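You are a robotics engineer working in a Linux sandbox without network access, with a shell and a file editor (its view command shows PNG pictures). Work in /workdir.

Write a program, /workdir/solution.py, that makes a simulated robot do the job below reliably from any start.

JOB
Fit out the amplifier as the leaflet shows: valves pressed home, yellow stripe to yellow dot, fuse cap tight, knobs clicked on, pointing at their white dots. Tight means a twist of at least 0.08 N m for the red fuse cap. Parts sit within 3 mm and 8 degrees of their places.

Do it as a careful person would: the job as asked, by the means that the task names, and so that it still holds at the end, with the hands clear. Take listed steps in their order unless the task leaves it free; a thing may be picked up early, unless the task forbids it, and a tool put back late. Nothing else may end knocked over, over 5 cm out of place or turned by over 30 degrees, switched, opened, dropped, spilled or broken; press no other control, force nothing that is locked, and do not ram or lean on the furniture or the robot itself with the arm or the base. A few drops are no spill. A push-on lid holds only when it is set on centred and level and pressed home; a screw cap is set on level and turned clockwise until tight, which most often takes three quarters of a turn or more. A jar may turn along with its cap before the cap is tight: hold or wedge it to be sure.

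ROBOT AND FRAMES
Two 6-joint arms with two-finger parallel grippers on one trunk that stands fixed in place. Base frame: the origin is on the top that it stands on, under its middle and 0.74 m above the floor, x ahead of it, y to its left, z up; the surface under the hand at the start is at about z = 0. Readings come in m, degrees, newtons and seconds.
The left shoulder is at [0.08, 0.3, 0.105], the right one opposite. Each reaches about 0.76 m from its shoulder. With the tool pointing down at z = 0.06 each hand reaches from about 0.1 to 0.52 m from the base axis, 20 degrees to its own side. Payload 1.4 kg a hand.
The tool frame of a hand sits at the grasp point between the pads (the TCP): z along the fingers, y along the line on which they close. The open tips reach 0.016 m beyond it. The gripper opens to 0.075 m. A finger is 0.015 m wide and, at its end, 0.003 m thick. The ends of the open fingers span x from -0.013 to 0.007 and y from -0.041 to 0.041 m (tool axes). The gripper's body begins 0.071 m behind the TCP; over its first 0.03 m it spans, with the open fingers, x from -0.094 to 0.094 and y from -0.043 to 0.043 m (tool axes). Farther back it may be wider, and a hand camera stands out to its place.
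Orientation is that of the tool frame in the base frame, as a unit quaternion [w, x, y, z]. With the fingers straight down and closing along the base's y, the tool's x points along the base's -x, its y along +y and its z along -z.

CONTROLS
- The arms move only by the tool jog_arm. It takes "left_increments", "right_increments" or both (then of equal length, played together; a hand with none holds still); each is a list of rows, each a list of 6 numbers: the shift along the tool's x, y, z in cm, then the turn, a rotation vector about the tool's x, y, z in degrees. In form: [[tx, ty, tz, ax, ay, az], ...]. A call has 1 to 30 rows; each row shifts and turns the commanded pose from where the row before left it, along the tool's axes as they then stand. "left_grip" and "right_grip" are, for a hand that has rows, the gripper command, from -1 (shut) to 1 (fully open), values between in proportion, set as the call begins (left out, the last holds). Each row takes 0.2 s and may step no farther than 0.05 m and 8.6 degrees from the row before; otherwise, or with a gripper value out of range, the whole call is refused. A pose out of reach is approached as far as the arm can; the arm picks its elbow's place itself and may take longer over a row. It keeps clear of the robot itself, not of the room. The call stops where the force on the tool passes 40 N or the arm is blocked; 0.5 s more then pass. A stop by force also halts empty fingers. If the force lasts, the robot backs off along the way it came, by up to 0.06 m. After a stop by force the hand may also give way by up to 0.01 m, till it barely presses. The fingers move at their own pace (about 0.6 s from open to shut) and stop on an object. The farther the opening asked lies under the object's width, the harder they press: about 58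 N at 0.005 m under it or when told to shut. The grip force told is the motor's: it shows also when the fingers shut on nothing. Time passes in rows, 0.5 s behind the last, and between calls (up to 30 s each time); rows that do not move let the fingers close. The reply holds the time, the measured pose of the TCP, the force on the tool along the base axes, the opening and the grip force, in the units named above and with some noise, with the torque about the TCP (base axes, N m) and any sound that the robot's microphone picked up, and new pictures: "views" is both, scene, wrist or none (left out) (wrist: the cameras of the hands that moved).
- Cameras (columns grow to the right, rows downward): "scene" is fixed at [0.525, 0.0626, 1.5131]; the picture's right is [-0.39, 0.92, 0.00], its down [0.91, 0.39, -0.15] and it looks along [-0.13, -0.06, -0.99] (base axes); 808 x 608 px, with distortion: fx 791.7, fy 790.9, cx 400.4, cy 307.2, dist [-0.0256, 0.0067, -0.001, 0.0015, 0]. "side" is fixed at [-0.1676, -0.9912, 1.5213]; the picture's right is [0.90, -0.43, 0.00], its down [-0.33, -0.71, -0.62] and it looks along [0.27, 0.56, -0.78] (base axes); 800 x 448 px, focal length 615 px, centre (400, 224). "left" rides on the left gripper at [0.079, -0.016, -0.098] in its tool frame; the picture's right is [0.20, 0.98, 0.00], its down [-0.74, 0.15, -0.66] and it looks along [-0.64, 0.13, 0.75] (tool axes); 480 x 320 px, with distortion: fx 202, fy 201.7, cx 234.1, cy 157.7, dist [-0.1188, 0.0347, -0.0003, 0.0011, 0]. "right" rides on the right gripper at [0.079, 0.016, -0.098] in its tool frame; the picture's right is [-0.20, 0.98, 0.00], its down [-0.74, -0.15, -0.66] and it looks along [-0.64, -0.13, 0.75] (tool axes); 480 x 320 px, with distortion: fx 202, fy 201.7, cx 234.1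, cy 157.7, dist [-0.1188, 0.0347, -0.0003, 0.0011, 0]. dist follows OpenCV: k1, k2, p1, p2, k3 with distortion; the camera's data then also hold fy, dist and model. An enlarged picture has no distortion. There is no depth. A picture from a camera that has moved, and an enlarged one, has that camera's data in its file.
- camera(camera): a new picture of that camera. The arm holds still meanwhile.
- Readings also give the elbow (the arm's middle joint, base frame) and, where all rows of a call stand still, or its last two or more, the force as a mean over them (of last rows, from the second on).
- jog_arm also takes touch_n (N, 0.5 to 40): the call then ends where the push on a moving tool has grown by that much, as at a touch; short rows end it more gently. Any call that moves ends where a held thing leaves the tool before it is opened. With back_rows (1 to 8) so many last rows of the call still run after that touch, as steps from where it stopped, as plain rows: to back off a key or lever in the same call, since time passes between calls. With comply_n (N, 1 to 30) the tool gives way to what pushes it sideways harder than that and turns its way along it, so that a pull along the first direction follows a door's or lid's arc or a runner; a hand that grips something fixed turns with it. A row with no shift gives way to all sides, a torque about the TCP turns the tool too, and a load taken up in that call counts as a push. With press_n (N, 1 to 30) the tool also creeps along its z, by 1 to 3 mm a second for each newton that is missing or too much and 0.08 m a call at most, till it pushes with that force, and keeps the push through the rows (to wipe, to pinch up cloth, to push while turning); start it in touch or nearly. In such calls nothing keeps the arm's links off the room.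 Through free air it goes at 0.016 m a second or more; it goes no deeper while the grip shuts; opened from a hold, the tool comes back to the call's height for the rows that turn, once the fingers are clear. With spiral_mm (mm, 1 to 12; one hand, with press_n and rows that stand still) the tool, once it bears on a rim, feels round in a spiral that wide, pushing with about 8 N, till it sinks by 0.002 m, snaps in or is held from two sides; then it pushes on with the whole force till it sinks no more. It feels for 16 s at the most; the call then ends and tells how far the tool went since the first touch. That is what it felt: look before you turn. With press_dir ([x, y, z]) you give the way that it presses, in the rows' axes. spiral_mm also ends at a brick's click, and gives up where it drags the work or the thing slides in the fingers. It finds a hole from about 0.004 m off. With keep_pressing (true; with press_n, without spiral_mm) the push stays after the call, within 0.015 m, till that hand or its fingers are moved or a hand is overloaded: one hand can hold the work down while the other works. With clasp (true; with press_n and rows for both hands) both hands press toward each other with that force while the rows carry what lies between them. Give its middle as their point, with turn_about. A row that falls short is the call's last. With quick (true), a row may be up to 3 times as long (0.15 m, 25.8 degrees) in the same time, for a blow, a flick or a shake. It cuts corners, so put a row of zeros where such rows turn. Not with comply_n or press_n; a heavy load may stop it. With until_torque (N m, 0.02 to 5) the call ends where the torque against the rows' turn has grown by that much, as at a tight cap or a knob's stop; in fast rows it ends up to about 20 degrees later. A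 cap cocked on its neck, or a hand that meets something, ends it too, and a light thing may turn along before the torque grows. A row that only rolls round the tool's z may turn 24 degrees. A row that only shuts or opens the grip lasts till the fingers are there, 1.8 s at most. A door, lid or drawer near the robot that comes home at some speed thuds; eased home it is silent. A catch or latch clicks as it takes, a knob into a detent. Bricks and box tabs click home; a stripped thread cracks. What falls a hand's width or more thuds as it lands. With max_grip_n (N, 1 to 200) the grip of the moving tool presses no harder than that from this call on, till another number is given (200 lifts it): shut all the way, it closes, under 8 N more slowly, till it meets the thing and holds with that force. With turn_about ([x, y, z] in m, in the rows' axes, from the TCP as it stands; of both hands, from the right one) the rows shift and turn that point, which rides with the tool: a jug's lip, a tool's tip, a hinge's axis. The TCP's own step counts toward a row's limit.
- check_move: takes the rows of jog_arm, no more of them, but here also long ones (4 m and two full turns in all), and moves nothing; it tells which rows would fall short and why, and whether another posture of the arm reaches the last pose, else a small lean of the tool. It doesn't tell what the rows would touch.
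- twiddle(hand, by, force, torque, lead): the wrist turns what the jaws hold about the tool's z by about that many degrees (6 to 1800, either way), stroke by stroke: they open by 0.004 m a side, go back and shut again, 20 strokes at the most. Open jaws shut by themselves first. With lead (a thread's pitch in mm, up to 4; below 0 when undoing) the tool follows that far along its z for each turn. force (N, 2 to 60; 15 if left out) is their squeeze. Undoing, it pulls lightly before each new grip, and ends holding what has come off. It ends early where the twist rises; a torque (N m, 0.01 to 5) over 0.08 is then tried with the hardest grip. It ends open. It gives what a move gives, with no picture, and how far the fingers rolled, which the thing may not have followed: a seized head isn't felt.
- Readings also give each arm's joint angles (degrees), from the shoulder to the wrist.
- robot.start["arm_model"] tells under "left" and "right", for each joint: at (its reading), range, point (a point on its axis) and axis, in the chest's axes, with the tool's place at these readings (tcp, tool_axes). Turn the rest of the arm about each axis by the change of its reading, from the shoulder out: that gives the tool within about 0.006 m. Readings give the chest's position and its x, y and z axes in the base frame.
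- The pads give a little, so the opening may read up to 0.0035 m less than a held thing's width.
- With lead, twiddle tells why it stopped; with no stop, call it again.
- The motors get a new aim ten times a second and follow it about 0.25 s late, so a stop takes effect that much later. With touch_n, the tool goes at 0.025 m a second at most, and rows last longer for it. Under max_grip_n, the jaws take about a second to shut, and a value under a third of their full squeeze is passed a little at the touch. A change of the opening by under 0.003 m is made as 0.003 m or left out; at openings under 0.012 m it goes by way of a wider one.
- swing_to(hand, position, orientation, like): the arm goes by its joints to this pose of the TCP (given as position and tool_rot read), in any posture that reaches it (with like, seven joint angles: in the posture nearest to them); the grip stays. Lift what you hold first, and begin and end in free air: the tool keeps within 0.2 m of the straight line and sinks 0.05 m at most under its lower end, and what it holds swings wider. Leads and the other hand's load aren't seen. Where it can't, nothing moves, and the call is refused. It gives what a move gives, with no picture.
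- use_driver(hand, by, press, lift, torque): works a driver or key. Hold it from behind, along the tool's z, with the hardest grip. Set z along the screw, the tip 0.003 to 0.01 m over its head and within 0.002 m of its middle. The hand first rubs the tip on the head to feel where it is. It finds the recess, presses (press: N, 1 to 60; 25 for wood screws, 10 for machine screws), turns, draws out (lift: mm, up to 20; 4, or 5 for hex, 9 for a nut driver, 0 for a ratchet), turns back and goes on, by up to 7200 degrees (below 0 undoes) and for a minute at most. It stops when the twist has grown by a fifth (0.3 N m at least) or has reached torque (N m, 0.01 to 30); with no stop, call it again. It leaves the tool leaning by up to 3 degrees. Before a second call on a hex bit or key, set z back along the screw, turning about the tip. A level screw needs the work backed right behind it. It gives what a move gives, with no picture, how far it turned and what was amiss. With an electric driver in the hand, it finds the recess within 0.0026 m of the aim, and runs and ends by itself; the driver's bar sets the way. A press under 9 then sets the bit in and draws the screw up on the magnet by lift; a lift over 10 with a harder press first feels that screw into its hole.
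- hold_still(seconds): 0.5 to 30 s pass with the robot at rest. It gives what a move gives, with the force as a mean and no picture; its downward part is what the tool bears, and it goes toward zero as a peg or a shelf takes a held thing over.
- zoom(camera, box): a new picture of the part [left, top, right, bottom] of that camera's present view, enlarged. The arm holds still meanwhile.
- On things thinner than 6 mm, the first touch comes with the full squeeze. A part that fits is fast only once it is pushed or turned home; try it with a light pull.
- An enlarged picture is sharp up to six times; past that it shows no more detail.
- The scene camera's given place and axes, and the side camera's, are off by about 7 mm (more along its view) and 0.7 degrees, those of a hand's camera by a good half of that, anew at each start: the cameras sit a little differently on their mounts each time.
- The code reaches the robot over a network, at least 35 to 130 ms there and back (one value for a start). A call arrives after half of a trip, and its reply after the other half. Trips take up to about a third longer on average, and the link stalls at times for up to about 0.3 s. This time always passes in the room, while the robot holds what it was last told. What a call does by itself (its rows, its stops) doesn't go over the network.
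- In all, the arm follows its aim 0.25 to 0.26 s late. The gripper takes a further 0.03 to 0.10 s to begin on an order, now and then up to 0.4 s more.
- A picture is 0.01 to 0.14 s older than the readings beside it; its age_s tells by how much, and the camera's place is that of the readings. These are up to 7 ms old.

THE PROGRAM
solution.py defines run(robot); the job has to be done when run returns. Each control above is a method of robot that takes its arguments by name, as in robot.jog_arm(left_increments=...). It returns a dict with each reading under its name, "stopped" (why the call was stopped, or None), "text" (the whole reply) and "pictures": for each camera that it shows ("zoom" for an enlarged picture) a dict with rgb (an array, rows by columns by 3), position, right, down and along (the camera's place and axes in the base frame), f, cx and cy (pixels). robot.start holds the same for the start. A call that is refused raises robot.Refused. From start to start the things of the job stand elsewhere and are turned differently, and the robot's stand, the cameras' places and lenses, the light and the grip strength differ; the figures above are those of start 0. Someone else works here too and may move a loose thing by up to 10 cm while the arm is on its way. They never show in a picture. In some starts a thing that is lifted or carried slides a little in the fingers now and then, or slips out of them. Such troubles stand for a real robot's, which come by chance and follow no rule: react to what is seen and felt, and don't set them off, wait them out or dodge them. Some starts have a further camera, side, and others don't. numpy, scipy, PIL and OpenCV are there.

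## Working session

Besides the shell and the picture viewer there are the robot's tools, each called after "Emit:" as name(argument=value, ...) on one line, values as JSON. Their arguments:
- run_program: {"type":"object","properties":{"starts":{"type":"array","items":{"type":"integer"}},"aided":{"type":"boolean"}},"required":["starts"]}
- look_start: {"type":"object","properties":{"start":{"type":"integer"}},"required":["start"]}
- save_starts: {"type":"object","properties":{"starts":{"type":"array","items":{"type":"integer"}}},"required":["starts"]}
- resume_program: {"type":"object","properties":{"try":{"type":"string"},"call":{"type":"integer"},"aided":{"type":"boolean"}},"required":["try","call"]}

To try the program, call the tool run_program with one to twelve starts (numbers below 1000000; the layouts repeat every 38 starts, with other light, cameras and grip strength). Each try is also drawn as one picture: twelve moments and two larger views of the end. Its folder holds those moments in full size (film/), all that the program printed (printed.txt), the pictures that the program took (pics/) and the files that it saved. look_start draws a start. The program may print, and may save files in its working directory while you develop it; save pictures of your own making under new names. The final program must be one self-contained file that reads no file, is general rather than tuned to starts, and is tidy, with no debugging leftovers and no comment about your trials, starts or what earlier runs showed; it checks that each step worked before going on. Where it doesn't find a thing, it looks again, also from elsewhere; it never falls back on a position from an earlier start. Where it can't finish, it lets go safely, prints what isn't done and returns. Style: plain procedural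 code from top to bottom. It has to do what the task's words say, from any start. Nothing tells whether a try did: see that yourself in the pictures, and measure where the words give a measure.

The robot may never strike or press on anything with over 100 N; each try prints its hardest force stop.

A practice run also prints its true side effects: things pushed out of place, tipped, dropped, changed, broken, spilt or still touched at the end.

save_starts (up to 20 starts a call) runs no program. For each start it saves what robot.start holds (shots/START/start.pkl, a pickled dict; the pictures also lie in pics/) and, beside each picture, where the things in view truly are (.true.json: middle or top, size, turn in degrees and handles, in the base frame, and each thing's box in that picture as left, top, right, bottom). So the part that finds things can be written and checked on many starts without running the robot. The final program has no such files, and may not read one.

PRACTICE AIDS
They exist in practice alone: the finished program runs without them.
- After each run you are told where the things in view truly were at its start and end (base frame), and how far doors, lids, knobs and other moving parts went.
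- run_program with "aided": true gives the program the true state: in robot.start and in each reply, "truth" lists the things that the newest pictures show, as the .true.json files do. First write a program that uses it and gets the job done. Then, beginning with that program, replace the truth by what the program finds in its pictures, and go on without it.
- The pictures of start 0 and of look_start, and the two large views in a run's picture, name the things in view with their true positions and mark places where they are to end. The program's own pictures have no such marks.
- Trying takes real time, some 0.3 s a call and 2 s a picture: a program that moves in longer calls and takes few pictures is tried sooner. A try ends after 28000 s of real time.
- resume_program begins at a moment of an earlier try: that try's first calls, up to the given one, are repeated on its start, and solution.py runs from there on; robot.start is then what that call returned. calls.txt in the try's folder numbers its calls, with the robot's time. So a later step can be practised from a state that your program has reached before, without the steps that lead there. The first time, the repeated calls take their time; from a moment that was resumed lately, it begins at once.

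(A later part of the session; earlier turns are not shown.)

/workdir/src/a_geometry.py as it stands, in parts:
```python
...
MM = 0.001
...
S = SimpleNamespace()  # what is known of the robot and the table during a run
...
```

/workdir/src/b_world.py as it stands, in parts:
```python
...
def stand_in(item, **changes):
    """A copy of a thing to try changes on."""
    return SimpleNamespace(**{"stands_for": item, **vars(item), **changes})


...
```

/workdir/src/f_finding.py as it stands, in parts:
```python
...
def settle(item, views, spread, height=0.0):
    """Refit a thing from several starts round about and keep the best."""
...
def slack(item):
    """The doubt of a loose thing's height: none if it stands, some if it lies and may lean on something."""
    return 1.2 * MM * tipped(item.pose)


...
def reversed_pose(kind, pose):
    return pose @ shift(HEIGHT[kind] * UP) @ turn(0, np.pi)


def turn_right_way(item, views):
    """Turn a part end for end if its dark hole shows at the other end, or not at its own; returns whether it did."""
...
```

```bash
cd /workdir; grep -vE "^\[[0-9]+\]   (tap|sink|felt|change|key|lag|spin|relaxed)" runs/047_start71/log.txt | cut -c1-190 | head -150
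```

```text
[311] RSS 245 before scan
[311] scan scene kn71 fu57 ca70 ca65 ca64 kn63 missing []
[318] inspect can 3 [(0.43)] 0.43 unseen 0 0.07 | err [-1.   1.3 -2. ] lean 90/90
[324]   resync right [ 0.1  0.7 -0.9  0.5  0.1  0. ] [ 0.2  0.3 -0.4  0.4  0.1  0. ]
[327] inspect knob 4 [(0.64)] 0.64 unseen ((0.18), (-1.07), -102) 0.51 | err [-1.6  1.7  0. ] lean 180/180
[331] inspect knob 2 [(0.62)] 0.62 rough ((0.34), (-0.09), -10) 0.10 | err [-2.5  0.4 -1.8] lean 90/89
[335] inspect can 2 [(0.64)] 0.64 unseen 0 0.11 | err [-4.6 -0.6  0.1] lean 90/90
[337] inspect fuse 1 [(0.49)] 0.50 unseen 0  | err [ -0.2 -14.   -1. ] lean 0/90
[341] inspect cap 2 [(0.63)] 0.63 unseen 0 0.15 | err [-3.6 -0.5  0.3] lean 90/90
[341] === leg can right cost 4.7 at [ 35.  -26.8   1.9] lean 90 unseen tilt 67 h 67 open 53 t 519
[344]   resync right [-0.6  0.1  0.1 -0.1  0.3 -0.8] [-0.   0.1  0.  -0.2  0.  -0.1]
[346] reach can right 0.68 [ 1.4  0.1 -0.2] | err [-3.2 -0.6 -0.1] lean 90/90
[356] hold 0.71 0.46 apart 0  moved [-0.5  1.   0.7] [-0.3  0.4 -0.2] w 38.4 | err [-3.4  0.2  0.5] lean 89/89
[356] put can [ 180. -140.    0.] lean 0 tilt 67
[359] hold 0.76 0.49 apart 0  moved [-0.2  1.   1.2] [-0.3  0.8 -0.3] w 38.4 | err [-2.3  0.9  0.4] lean 1/1
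[369] inspect can 1 [(0.6)] 0.60 unseen 0 0.09 | err [-2.7  1.4 -0.5] lean 0/0
[369] === leg can left cost 0.4 at [ 17.8 -14.1   4. ] lean 0 unseen tilt 20 h 67 open 53 t 568
[375] reach can left 0.63 [ 0.1 -0.1  0. ] | err [-2.6  1.2 -0.5] lean 0/0
[385] hold 0.69 0.45 apart 0  moved [-0.3 -1.2  0.1] [ 0.4 -0.3 -0.1] w 37.7 | err [-2.3  0.7  0.6] lean 1/1
[385] put can [346.7 130.3  52. ] lean 0 tilt 20
[387] hold 0.73 0.47 apart 0  moved [ 0.1 -1.5 -0.1] [ 0.6 -0.1 -0.1] w 37.7 | err [-0.4 -0.  -0.4] lean 0/0
[400] seated 0.70 [-0.2 -0.7  0.4  0.   0.   0. ] False | err [-0.3  0.5 -0.1] lean 0/0
[436] scan scene ca49 missing []
[440] inspect can 2 [0.0] 0.34 unseen 0 -0.09 | err [ 15.  381.6 -77.5] lean 90/0
[477] scan scene ca46 missing []
[482] inspect can 2 [(0.28)] 0.30 unseen 0 0.13 | err [ 13.3 421.1 -64.7] lean 90/0
[498] scan left ca43 missing []
[504] inspect can 2 [(0.23)] 0.24 unseen 0 0.06 | err [ 35.4 -37.7   2.2] lean 90/90
[507]   resync left [ 0.6  0.6 -0.9  1.  -0.3  0.8] [ 0.2  0.5 -0.2  0.3 -0.3  0.5]
[518] scan left  missing ['can']
[521]   resync right [-0.2  0.9 -0.9  0.3  0.3 -0.3] [-0.2  0.6 -0.8  0.5  0.3 -0.4]
[529] scan right ca42 missing []
[533] inspect can 2 [(0.28)] 0.29 unseen 0 0.03 | err [ 260.7 -218.6    0.9] lean 90/90
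[546] scan left  missing ['can']
[556] scan right  missing ['can']
[572] scan left  missing ['can']
[587] scan left ca59 missing []
[591] inspect can 2 [0.0] 0.28 unseen 0 -0.15 | err [ 10.3 371.7 -59.8] lean 90/0
[598] scan right  missing ['can']
[607] scan right  missing ['can']
[619] scan left  missing ['can']
[632] scan left  missing ['can']
[647] scan left  missing ['can']
[661] scan right  missing ['can']
[671] scan right  missing ['can']
[679] scan right ca60 missing []
[683] inspect can 2 [(0.27)] 0.27 unseen 0 0.20 | err [ 130.7 -634.6    3. ] lean 90/90
[695] scan left  missing ['can']
[698]   resync right [-0.4  0.4 -0.8  0.9  0.5 -0.5] [-0.1  0.4 -0.6  0.5  0.4 -0.4]
[709] scan right ca76 missing []
[714] inspect can 2 [(0.1)] 0.10 unseen 0 0.16 | err [235.1 -67.6 -74.4] lean 90/0
[723] scan left ca60 missing []
[727]   resync left [-0.  -0.3  1.2 -0.7 -0.1  0. ] [-0.   0.1 -0.4  0.4 -0.1 -0.3]
[728] inspect can 2 [(0.34)] 0.34 unseen 0 0.12 | err [426.5 -54.4 -68.1] lean 90/0
[732]   resync right [ 0.2  0.6 -1.   0.2  0.1  0. ] [ 0.3  0.4 -0.3  0.3  0.1  0.1]
[739] scan right ca43 missing []
[743] inspect can 2 [(0.31)] 0.31 unseen 0 0.24 | err [ 275.2 -638.7   -1.7] lean 90/90
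[754] scan right ca62 missing []
[758]   resync right [-0.1  0.8 -1.2  0.8  0.2 -0.3] [-0.1  0.6 -1.   0.7  0.2 -0.3]
[761]   resync right [-0.1  0.7 -0.9  0.6  0.2 -0.3] [-0.1  0.6 -0.9  0.6  0.2 -0.3]
[762] inspect can 3 [(0.48)] 0.48 unseen 0 0.10 | err [ 355.1 -536.6    4.4] lean 90/90
[762] === drag can right cost 42.5 at [ 58.5 -57.6   2.3] [ 0.5 24.   0. ] [ 0.3 -0.4 -0.9] 29.25
[766] reach can right 0.19 [ 0.2 -0.7  0.4] | err [ 355.3 -537.3    4.8] lean 90/90
[766] SETBACK the screening can is not where it was
[775] gone can 0.12 0.69 | err [ 355.3 -537.3    4.8] lean 90/90
[803] scan scene ca49 missing []
[807] inspect can 2 [(0.23)] 0.28 unseen 0 0.15 | err [ 216.  -646.3    1.8] lean 90/90
[844] scan scene ca50 missing []
[849] inspect can 2 [0.0] 0.34 unseen 0 -0.13 | err [ 220.9 -629.9    2.2] lean 90/90
[862] scan right ca51 missing []
[866] inspect can 2 [(0.31)] 0.31 unseen 0 0.11 | err [ 441.1 -577.4   -0.4] lean 90/90
[876] scan right ca42 missing []
[880] inspect can 2 [(0.26)] 0.27 unseen 0 0.14 | err [ 191.7 -646.    -4.4] lean 90/90
[882]   resync right [ 0.3 -0.  -0.8  0.2 -0.4  0.3] [ 0.3 -0.1 -0.3  0.  -0.5  0.3]
[890] scan right  missing ['can']
[900] scan right ca44 missing []
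[904] inspect can 2 [(0.35)] 0.36 unseen 0 0.04 | err [ 411.2 -559.    -1.3] lean 90/90
[915] scan right ca41 missing []
[921] inspect can 2 [(0.0)] 0.00 unseen 0 0.00 | err [-173.2 -342.8    0.5] lean 90/90
[933] scan right ca41 missing []
[937] inspect can 2 [(0.24)] 0.24 unseen 0 0.13 | err [  61.5 -505.7    3.6] lean 90/90
[950] scan left  missing ['can']
[963] scan right ca60 missing []
[967] inspect can 2 [(0.23)] 0.27 unseen 0 0.15 | err [ 297.1 -544.    -0.8] lean 90/90
[984] scan right ca58 missing []
[988] inspect can 2 [(0.21)] 0.31 unseen 0 0.12 | err [ 299.2 -644.1   -4.1] lean 90/90
[999] scan right ca42 missing []
[1003] inspect can 2 [(0.32)] 0.37 unseen 0 0.11 | err [ 272.9 -169.7    0.3] lean 90/90
[1019] scan left  missing ['can']
[1021]   resync left [ 0.1 -0.6  1.  -0.5 -0.3 -0.2] [ 0.  -0.4  0.5 -0.4 -0.4 -0.1]
[1032] scan left  missing ['can']
[1046] scan left  missing ['can']
[1063] scan left ca61 missing []
[1068] inspect can 2 [(0.16)] 0.26 unseen 0 0.00 | err [ 241.1 -141.2  -74. ] lean 90/0
[1080] scan left ca67 missing []
[1084] inspect can 2 [0.0] 0.31 unseen 0 -0.04 | err [414.7  68.8 -75.3] lean 90/0
[1095] scan left  missing ['can']
[1103] scan left  missing ['can']
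[1115] scan left  missing ['can']
[1117]   resync left [ 0.1  1.1 -1.6  0.5 -0.1  0.2] [ 0.1  0.3 -0.4  0.4 -0.2  0.1]
[1125] scan left ca61 missing []
[1127]   resync left [ 0.1 -0.1  0.9 -0.8  0.2  0.2] [ 0.   0.   0.1 -0.1  0.2  0.2]
[1130] inspect can 2 [(0.26)] 0.28 unseen 0 0.03 | err [411.1 126.6 -68.3] lean 90/0
[1134]   resync right [ 0.4 -0.2  1.1 -1.1  0.2  0.2] [ 0.  -0.1 -0.   0.1  0.2 -0.3]
[1143] scan right  missing ['can']
[1154] scan left ca62 missing []
[1158] inspect can 2 [(0.3)] 0.31 unseen 0 0.16 | err [ 27.1 470.  -69.6] lean 90/0
[1167] scan right ca38 missing []
[1172] inspect can 2 [(0.25)] 0.25 unseen 0 0.22 | err [ 11.4  71.3 -34.5] lean 180/0
[1189] scan left ca46 missing []
[1193] inspect can 2 [(0.29)] 0.29 unseen 0 0.14 | err [ 98.6 422.2 -71.4] lean 90/0
[1204] scan left ca84 missing []
[1208] inspect can 2 [(0.32)] 0.31 unseen 0 0.09 | err [126.3 556.3 -66.1] lean 90/0
[1210]   resync left [ 0.6  0.   0.1  0.3 -0.3  0.8] [ 0.1  0.3 -0.4  0.4 -0.1  0.3]
[1213]   resync right [-0.2  0.2 -1.   1.   0.3 -0.1] [ 0.   0.1 -0.3  0.3  0.2  0.1]
[1224] scan right ca53 missing []
[1230] inspect can 2 [0.0] 0.24 unseen 0 -0.14 | err [ 16.8 377.7 -70.6] lean 90/0
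[1243] scan left ca59 missing []
[1245]   resync left [ 0.1 -0.5  1.1 -0.8 -0.4  0. ] [ 0.1 -0.4  0.6 -0.6 -0.4  0. ]
[1248] inspect can 2 [(0.37)] 0.40 unseen 0 0.17 | err [ 14.5 545.9 -73.1] lean 90/0
[1252]   resync right [-0.1  0.8 -1.3  0.7  0.2  0. ] [-0.1  0.2 -0.   0.   0.3 -0. ]
[1264] scan right ca54 missing []
[1270] inspect can 2 [0.0] 0.26 unseen 0 -0.02 | err [ -5.3 372.  -74.8] lean 90/0
[1282] scan left ca60 missing []
[1286] inspect can 2 [0.0] 0.24 unseen 0 -0.13 | err [ 16.3 511.8 -75.7] lean 90/0
[1292] scan left  missing ['can']
[1328] scan scene ca64 missing []
[1333] inspect can 2 [(0.39)] 0.39 unseen 0 0.10 | err [-0.6  1.4 -2. ] lean 90/90
[1370] scan scene ca50 missing []
[1375] inspect can 2 [(0.36)] 0.38 unseen 0 0.15 | err [ 204.5 -631.9   -6.5] lean 90/90
[1387] scan right ca51 missing []
[1391] inspect can 2 [(0.26)] 0.28 unseen 0 0.09 | err [ 365.3 -545.2   -0.7] lean 90/90
[1408] scan right ca45 missing []
[1412] inspect can 2 [(0.27)] 0.28 unseen 0 0.02 | err [ 466.7 -527.9   -3.6] lean 90/90
[1424] scan right  missing ['can']
[1426]   resync right [-0.1 -0.6  0.9 -0.6 -0.4  0. ] [ 0.1 -0.3  0.2 -0.2 -0.4  0. ]
[1436] scan right ca61 missing []
[1440] inspect can 2 [(0.22)] 0.32 unseen 0 0.12 | err [ 336.2 -561.2   -7.8] lean 90/90
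[1449] scan right ca40 missing []
[1453] inspect can 2 [(0.21)] 0.29 unseen 0 0.08 | err [ -35.3 -509.1   -3.7] lean 90/90
[1466] scan right  missing ['can']
[1469]   resync left [ 0.   0.8 -1.1  0.3 -0.2  0.1] [-0.1  0.  -0.1 -0.1 -0.2 -0. ]
[1478] scan left  missing ['can']
[1489] scan right ca59 missing []
[1493]   resync right [ 0.6  0.  -0.1  0.5 -0.4  1. ] [ 0.3  0.2 -0.2  0.3 -0.5  0.7]
[1494] inspect can 2 [(0.28)] 0.28 unseen 0 0.08 | err [  12.5 -507.4    3.9] lean 90/90
[1504] scan right  missing ['can']
[1516] scan right  missing ['can']
[1520]   resync left [-0.5  0.3  0.2 -0.9 -0.1 -0.4] [-0.1  0.2  0.3 -0.4 -0.  -0.1]
[1530] scan left  missing ['can']
```

View /workdir/runs/047_start71/film.png

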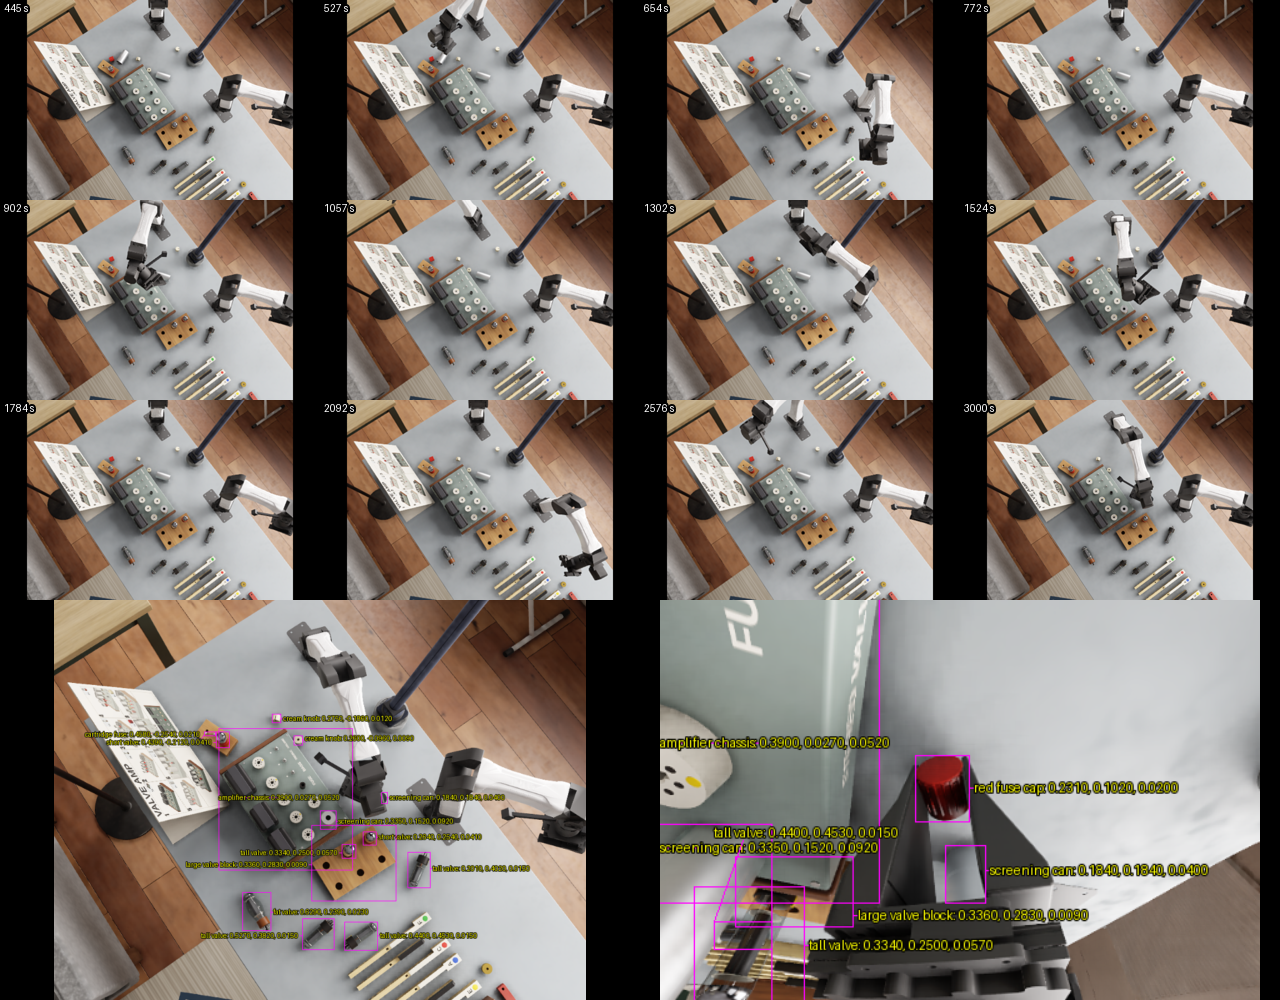

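```bash
cd /workdir; grep -vE "^\[[0-9]+\]   (tap|sink|felt|change|key|lag|spin|relaxed|resync)" runs/047_start71/log.txt | awk -F'[][]' '$2>1530' | grep -vE "scan (left|right)|inspect can 2 .*unseen.*err \[ *-?[0-9]{2,3}\." | cut -c1-200 | head -80; tail -1 runs/047_start71/log.txt; ls -la --time-style=full-iso runs/047_start71/ck_* | awk '{print $7,$9}' | sort
```

```text
[1800] inspect can 3 [(0.49)] 0.49 unseen 0 0.14 | err [-50.6 471.3 -69. ] lean 90/0
[1800] === drag can left cost 0.6 at [29.7 60.2  2.3] [-22.5   8.2   0. ] [ 0.  0. -1.] 29.25
[1804] reach can left 0.26 [-0.   2.9  0.4] | err [-50.6 474.2 -68.6] lean 90/0
[1804] SETBACK the screening can is not where it was
[1813] gone can 0.27 0.81 | err [-50.6 474.2 -68.6] lean 90/0
[1840] scan scene ca49 missing []
[1881] scan scene ca48 missing []
[2339] scan scene ca64 missing []
[2346] inspect can 3 [(0.43)] 0.46 unseen 0 0.10 | err [-1.3  1.5 -2.1] lean 90/90
[2346] === leg can left cost 4.9 at [22.9 -3.8  1.7] lean 90 unseen tilt 45 h 67 open 53 t 2668
[2352] reach can left 0.41 [-1.   1.8  1.4] | err [-2.3  3.3 -0.7] lean 90/90
[2365] hold 0.43 0.33 apart 0  moved [-0.  -0.4 -1.9] [ 0.  -1.1 -0.1] w 38.4 | err [-4.   3.5  0.4] lean 91/91
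[2365] put can [160. -60.   0.] lean 0 tilt 46
[2368] hold 0.41 0.32 apart 0  moved [ 0.7 -0.5  1. ] [-0.2  1.  -0.5] w 38.4 | err [-1.7  0.4  2.8] lean 2/179
[2382] inspect can 3 [(0.46)] 0.46 unseen 0 0.20 | err [-2.2  1.  -0.5] lean 180/180
[2382] === leg can left cost 60.0 at [15.9 -5.7  3.9] lean 180 unseen tilt 148 h 52 open 53 t 2739
[2387] reach can left 0.55 [ 0.1 -0.1 -0. ] | err [-2.2  0.9 -0.5] lean 180/180
[2400] hold 0.55 0.36 apart 0  moved [-0.5 -0.8  0.3] [0.  0.2 0.1] w 37.2 | err [-0.3  0.3 -0.3] lean 179/179
[2400] put can [200.  160.   82.2] lean 179 tilt 148
[2402] hold 0.57 0.36 apart 0  moved [-0.6 -1.1  0.4] [-0.2  0.4  0.3] w 37.2 | err [ 0.3  0.5 -0.1] lean 179/179
[2414] inspect can 2 [(0.35)] 0.36 unseen 0 0.20 | err [-2.2  0.5  2.7] lean 179/180
[2451] scan scene ca49 missing []
[2492] scan scene ca49 missing []
[2500] inspect can 3 [(0.48)] 0.48 unseen 0 0.06 | err [  86.2 -810.4  -76.9] lean 90/0
[2500] SETBACK no screening can can be reached
[2500] GAVE UP no screening can can be reached
[2501] === leg fuse right cost 1.3 at [ 47.2 -28.9   2. ] lean 0 unseen tilt 0 h 32 open 20 t 2881
[2505] reach fuse right 0.56 [-1.   4.5  0. ] | err [-1.2 -9.5 -1. ] lean 0/90
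[2516]   shut at 0.00
[2517] SETBACK the fingers did not close on the fuse
[2527] scan scene fu57 missing []
[2529] inspect fuse 1 [(0.38)] 0.52 unseen 0  | err [ -6.3 -11.9  -1. ] lean 0/90
[2529] === leg fuse right cost 1.4 at [ 46.6 -28.7   2. ] lean 0 unseen tilt 0 h 32 open 20 t 2913
[2532] reach fuse right 0.32 [ 6.8  1.  -0. ] | err [  0.5 -10.9  -1. ] lean 0/90
[2539]   shut at 0.00
[2540] SETBACK the fingers did not close on the fuse
[2550] scan scene fu57 missing []
[2552] inspect fuse 1 [(0.45)] 0.57 unseen 0  | err [ -5.2 -15.   -1. ] lean 0/90
[2552] === leg fuse right cost 1.6 at [ 46.7 -29.    2. ] lean 0 unseen tilt 10 h 32 open 20 t 2940
[2555] reach fuse right 0.53 [ 3.7 -8.6 -0. ] | err [ -1.6 -23.6  -1. ] lean 0/90
[2555] SETBACK the fuse is not where it was
[2555] GAVE UP the fuse is not where it was
[2559] inspect fuse 1 [(0.3)] 0.60 unseen 0  | err [ -4.7 -15.9  -1. ] lean 0/90
[2559] === leg cap right cost 61.7 at [ 41.1 -29.7   1.2] lean 90 unseen tilt 90 h 19 open 40 t 2959
[2562] reach cap right 0.78 [ 0.1 -0.1 -0.1] | err [-3.5 -0.6  0.2] lean 90/90
[2576] hold 0.80 0.52 apart 0  moved [-1.   0.4  0.3] [-0.1  1.   0.1] w 24.0 | err [-3.2 -0.4  0.2] lean 88/89
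[2576] put cap [233.5  91.3  15. ] lean 90 tilt 89
[2578] hold 0.74 0.50 apart 0  moved [-0.9  0.5  0.2] [-0.1  0.6 -0. ] w 24.0 | err [0.7 0.2 0.1] lean 90/91
[2581] Traceback (most recent call last):
    steer(hand, target, arm.hold[:3, 3])
    send(hand, [wanted + clip(arm.aim - wanted + 0.8 * (wanted - arm.joints), -LEEWAY, LEEWAY)])
    take_in(S.robot.jog_arm(**{hand + "_increments": rows[first:first + 30]}, **options))
[2581] END t 3000.20 cpu 706.05 rss 264 {'zoom': (1730, 1266), 'jog_arm': (540, 1317), 'swing_to': (36, 18)}
[2581] END t 3000.20 cpu 706.05 rss 264 {'zoom': (1730, 1266), 'jog_arm': (540, 1317), 'swing_to': (36, 18)}
09:32:01.160351138 runs/047_start71/ck_341.pkl
09:32:17.900804832 runs/047_start71/ck_356.pkl
09:32:38.695664226 runs/047_start71/ck_367.pkl
09:33:08.988685133 runs/047_start71/ck_385.pkl
09:33:35.499137705 runs/047_start71/ck_400.pkl
09:53:31.281961187 runs/047_start71/ck_1292.pkl
10:16:24.969321262 runs/047_start71/ck_2303.pkl
10:18:04.954766357 runs/047_start71/ck_2365.pkl
10:18:29.699379485 runs/047_start71/ck_2374.pkl
10:19:23.704155983 runs/047_start71/ck_2400.pkl
10:19:51.998541680 runs/047_start71/ck_2408.pkl
10:22:46.261170863 runs/047_start71/ck_2501.pkl
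10:23:22.836328033 runs/047_start71/ck_2529.pkl
10:23:55.006537553 runs/047_start71/ck_2552.pkl
10:24:07.923497602 runs/047_start71/ck_2557.pkl
10:24:40.277769903 runs/047_start71/ck_2576.pkl
10:25:11.791014504 runs/047_start71/ck_2581.pkl
```

```bash
cd /workdir; export OMP_NUM_THREADS=1 OPENBLAS_NUM_THREADS=1; cat tools/lib.py | head -40; grep -n '"can"' src/e_outline.py; cat > /tmp/v1.py <<'EOF'
exec(open('/workdir/tools/lib.py').read())
vars(S).update(pickle.load(open('/workdir/runs/047_start71/ck_341.pkl','rb')))
ims=[]
for n in (318,335,1333,2346,2382,2414,762,1800,2500):
    views,item,things,truth,c=pickle.load(open(f'/workdir/runs/047_start71/insp_{n}.pkl','rb'))
    S.things=things
    out=[]
    for pose in (item.pose,reversed_pose('can',item.pose)):
        t=stand_in(item,pose=pose);sc=settle(t,views,1.5*MM,slack(t));p=t.pose;turn_right_way(t,views);out.append((round(sc,2),round(t.signs,2)))
    print(n,len(views),out)
    if n in (318,335,2346,2382): 
        for v in views[:3]: ims.append(cv2.resize(np.uint8(v.rgb),(400,267)))
while len(ims)%3: ims.append(ims[0]*0)
cv2.imwrite('/workdir/view/a.png',np.vstack([np.hstack(ims[k:k+3]) for k in range(0,len(ims),3)])[...,::-1])
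EOF
python3 /tmp/v1.py
```

```text
# offline access to the program's modules
import glob,pickle,sys,os,time
for f in sorted(glob.glob('/workdir/src/[a-z]_*.py')): exec(compile(open(f).read(),f,'exec'))
np.set_printoptions(precision=2,suppress=True,linewidth=170)
def fake(start): set_up(SimpleNamespace(start=start))
def drawn(view,items,others=(),size=None,crop=None):
    im=view.rgb.astype(np.uint8);K=2;im=cv2.resize(im,None,fx=K,fy=K,interpolation=cv2.INTER_CUBIC)
    for it in items:
        P=edge_profiles(view,it,2*MM,others)[0]
        for u in (project(view,P) if len(P) else []): cv2.circle(im,tuple(np.rint((u+.5)*K-.5).astype(int)),1,(0,255,0),-1)
    if crop is not None:
        u=project(view,middle(items[0]));w=int(crop*view.f/length(middle(items[0])-view.pose[:3,3])*K);im=cv2.getRectSubPix(im,(w,w),tuple(map(float,u*K)))
    return im if size is None else cv2.resize(im,size,interpolation=cv2.INTER_AREA)
def sheet(ims,cols,name='view/a.png'):
    ims=list(ims)+[ims[0]*0]*(-len(ims)%cols);cv2.imwrite('/workdir/'+name,np.vstack([np.hstack(ims[k:k+cols]) for k in range(0,len(ims),cols)])[...,::-1])
def log(*a): print(*a)
def versus(it,view=None): return ''
def checkpoint(n): pass
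def keep_views(*a): pass
12:    "can": [(2, 19.45, 74, 19.45, 0.7)],
21:    "can": [(0, 19.4, 0.7), (79, 17.3, 1.0), (79, 6.7, 3.0)],
27:HEIGHT = {"tall": 91 * MM, "short": 58 * MM, "fat": 102 * MM, "can": 79 * MM, "knob": 18 * MM, "cap": 26 * MM,
318 3 [(np.float64(0.43), np.float64(0.07)), (np.float64(0.57), np.float64(-0.07))]
335 2 [(np.float64(0.64), np.float64(0.11)), (np.float64(0.5), np.float64(0.12))]
1333 2 [(np.float64(0.39), np.float64(0.1)), (np.float64(0.57), np.float64(-0.1))]
2346 3 [(np.float64(0.46), np.float64(0.09)), (np.float64(0.65), np.float64(-0.09))]
2382 3 [(np.float64(0.46), np.float64(0.16)), (np.float64(0.26), np.float64(-0.11))]
2414 2 [(np.float64(0.36), np.float64(0.2)), (np.float64(0.21), np.float64(-0.2))]
762 3 [(np.float64(0.48), np.float64(0.11)), (np.float64(0.29), np.float64(-0.11))]
1800 3 [(np.float64(0.49), np.float64(0.14)), (np.float64(0.3), np.float64(-0.14))]
2500 3 [(np.float64(0.48), np.float64(0.12)), (np.float64(0.34), np.float64(-0.06))]
```

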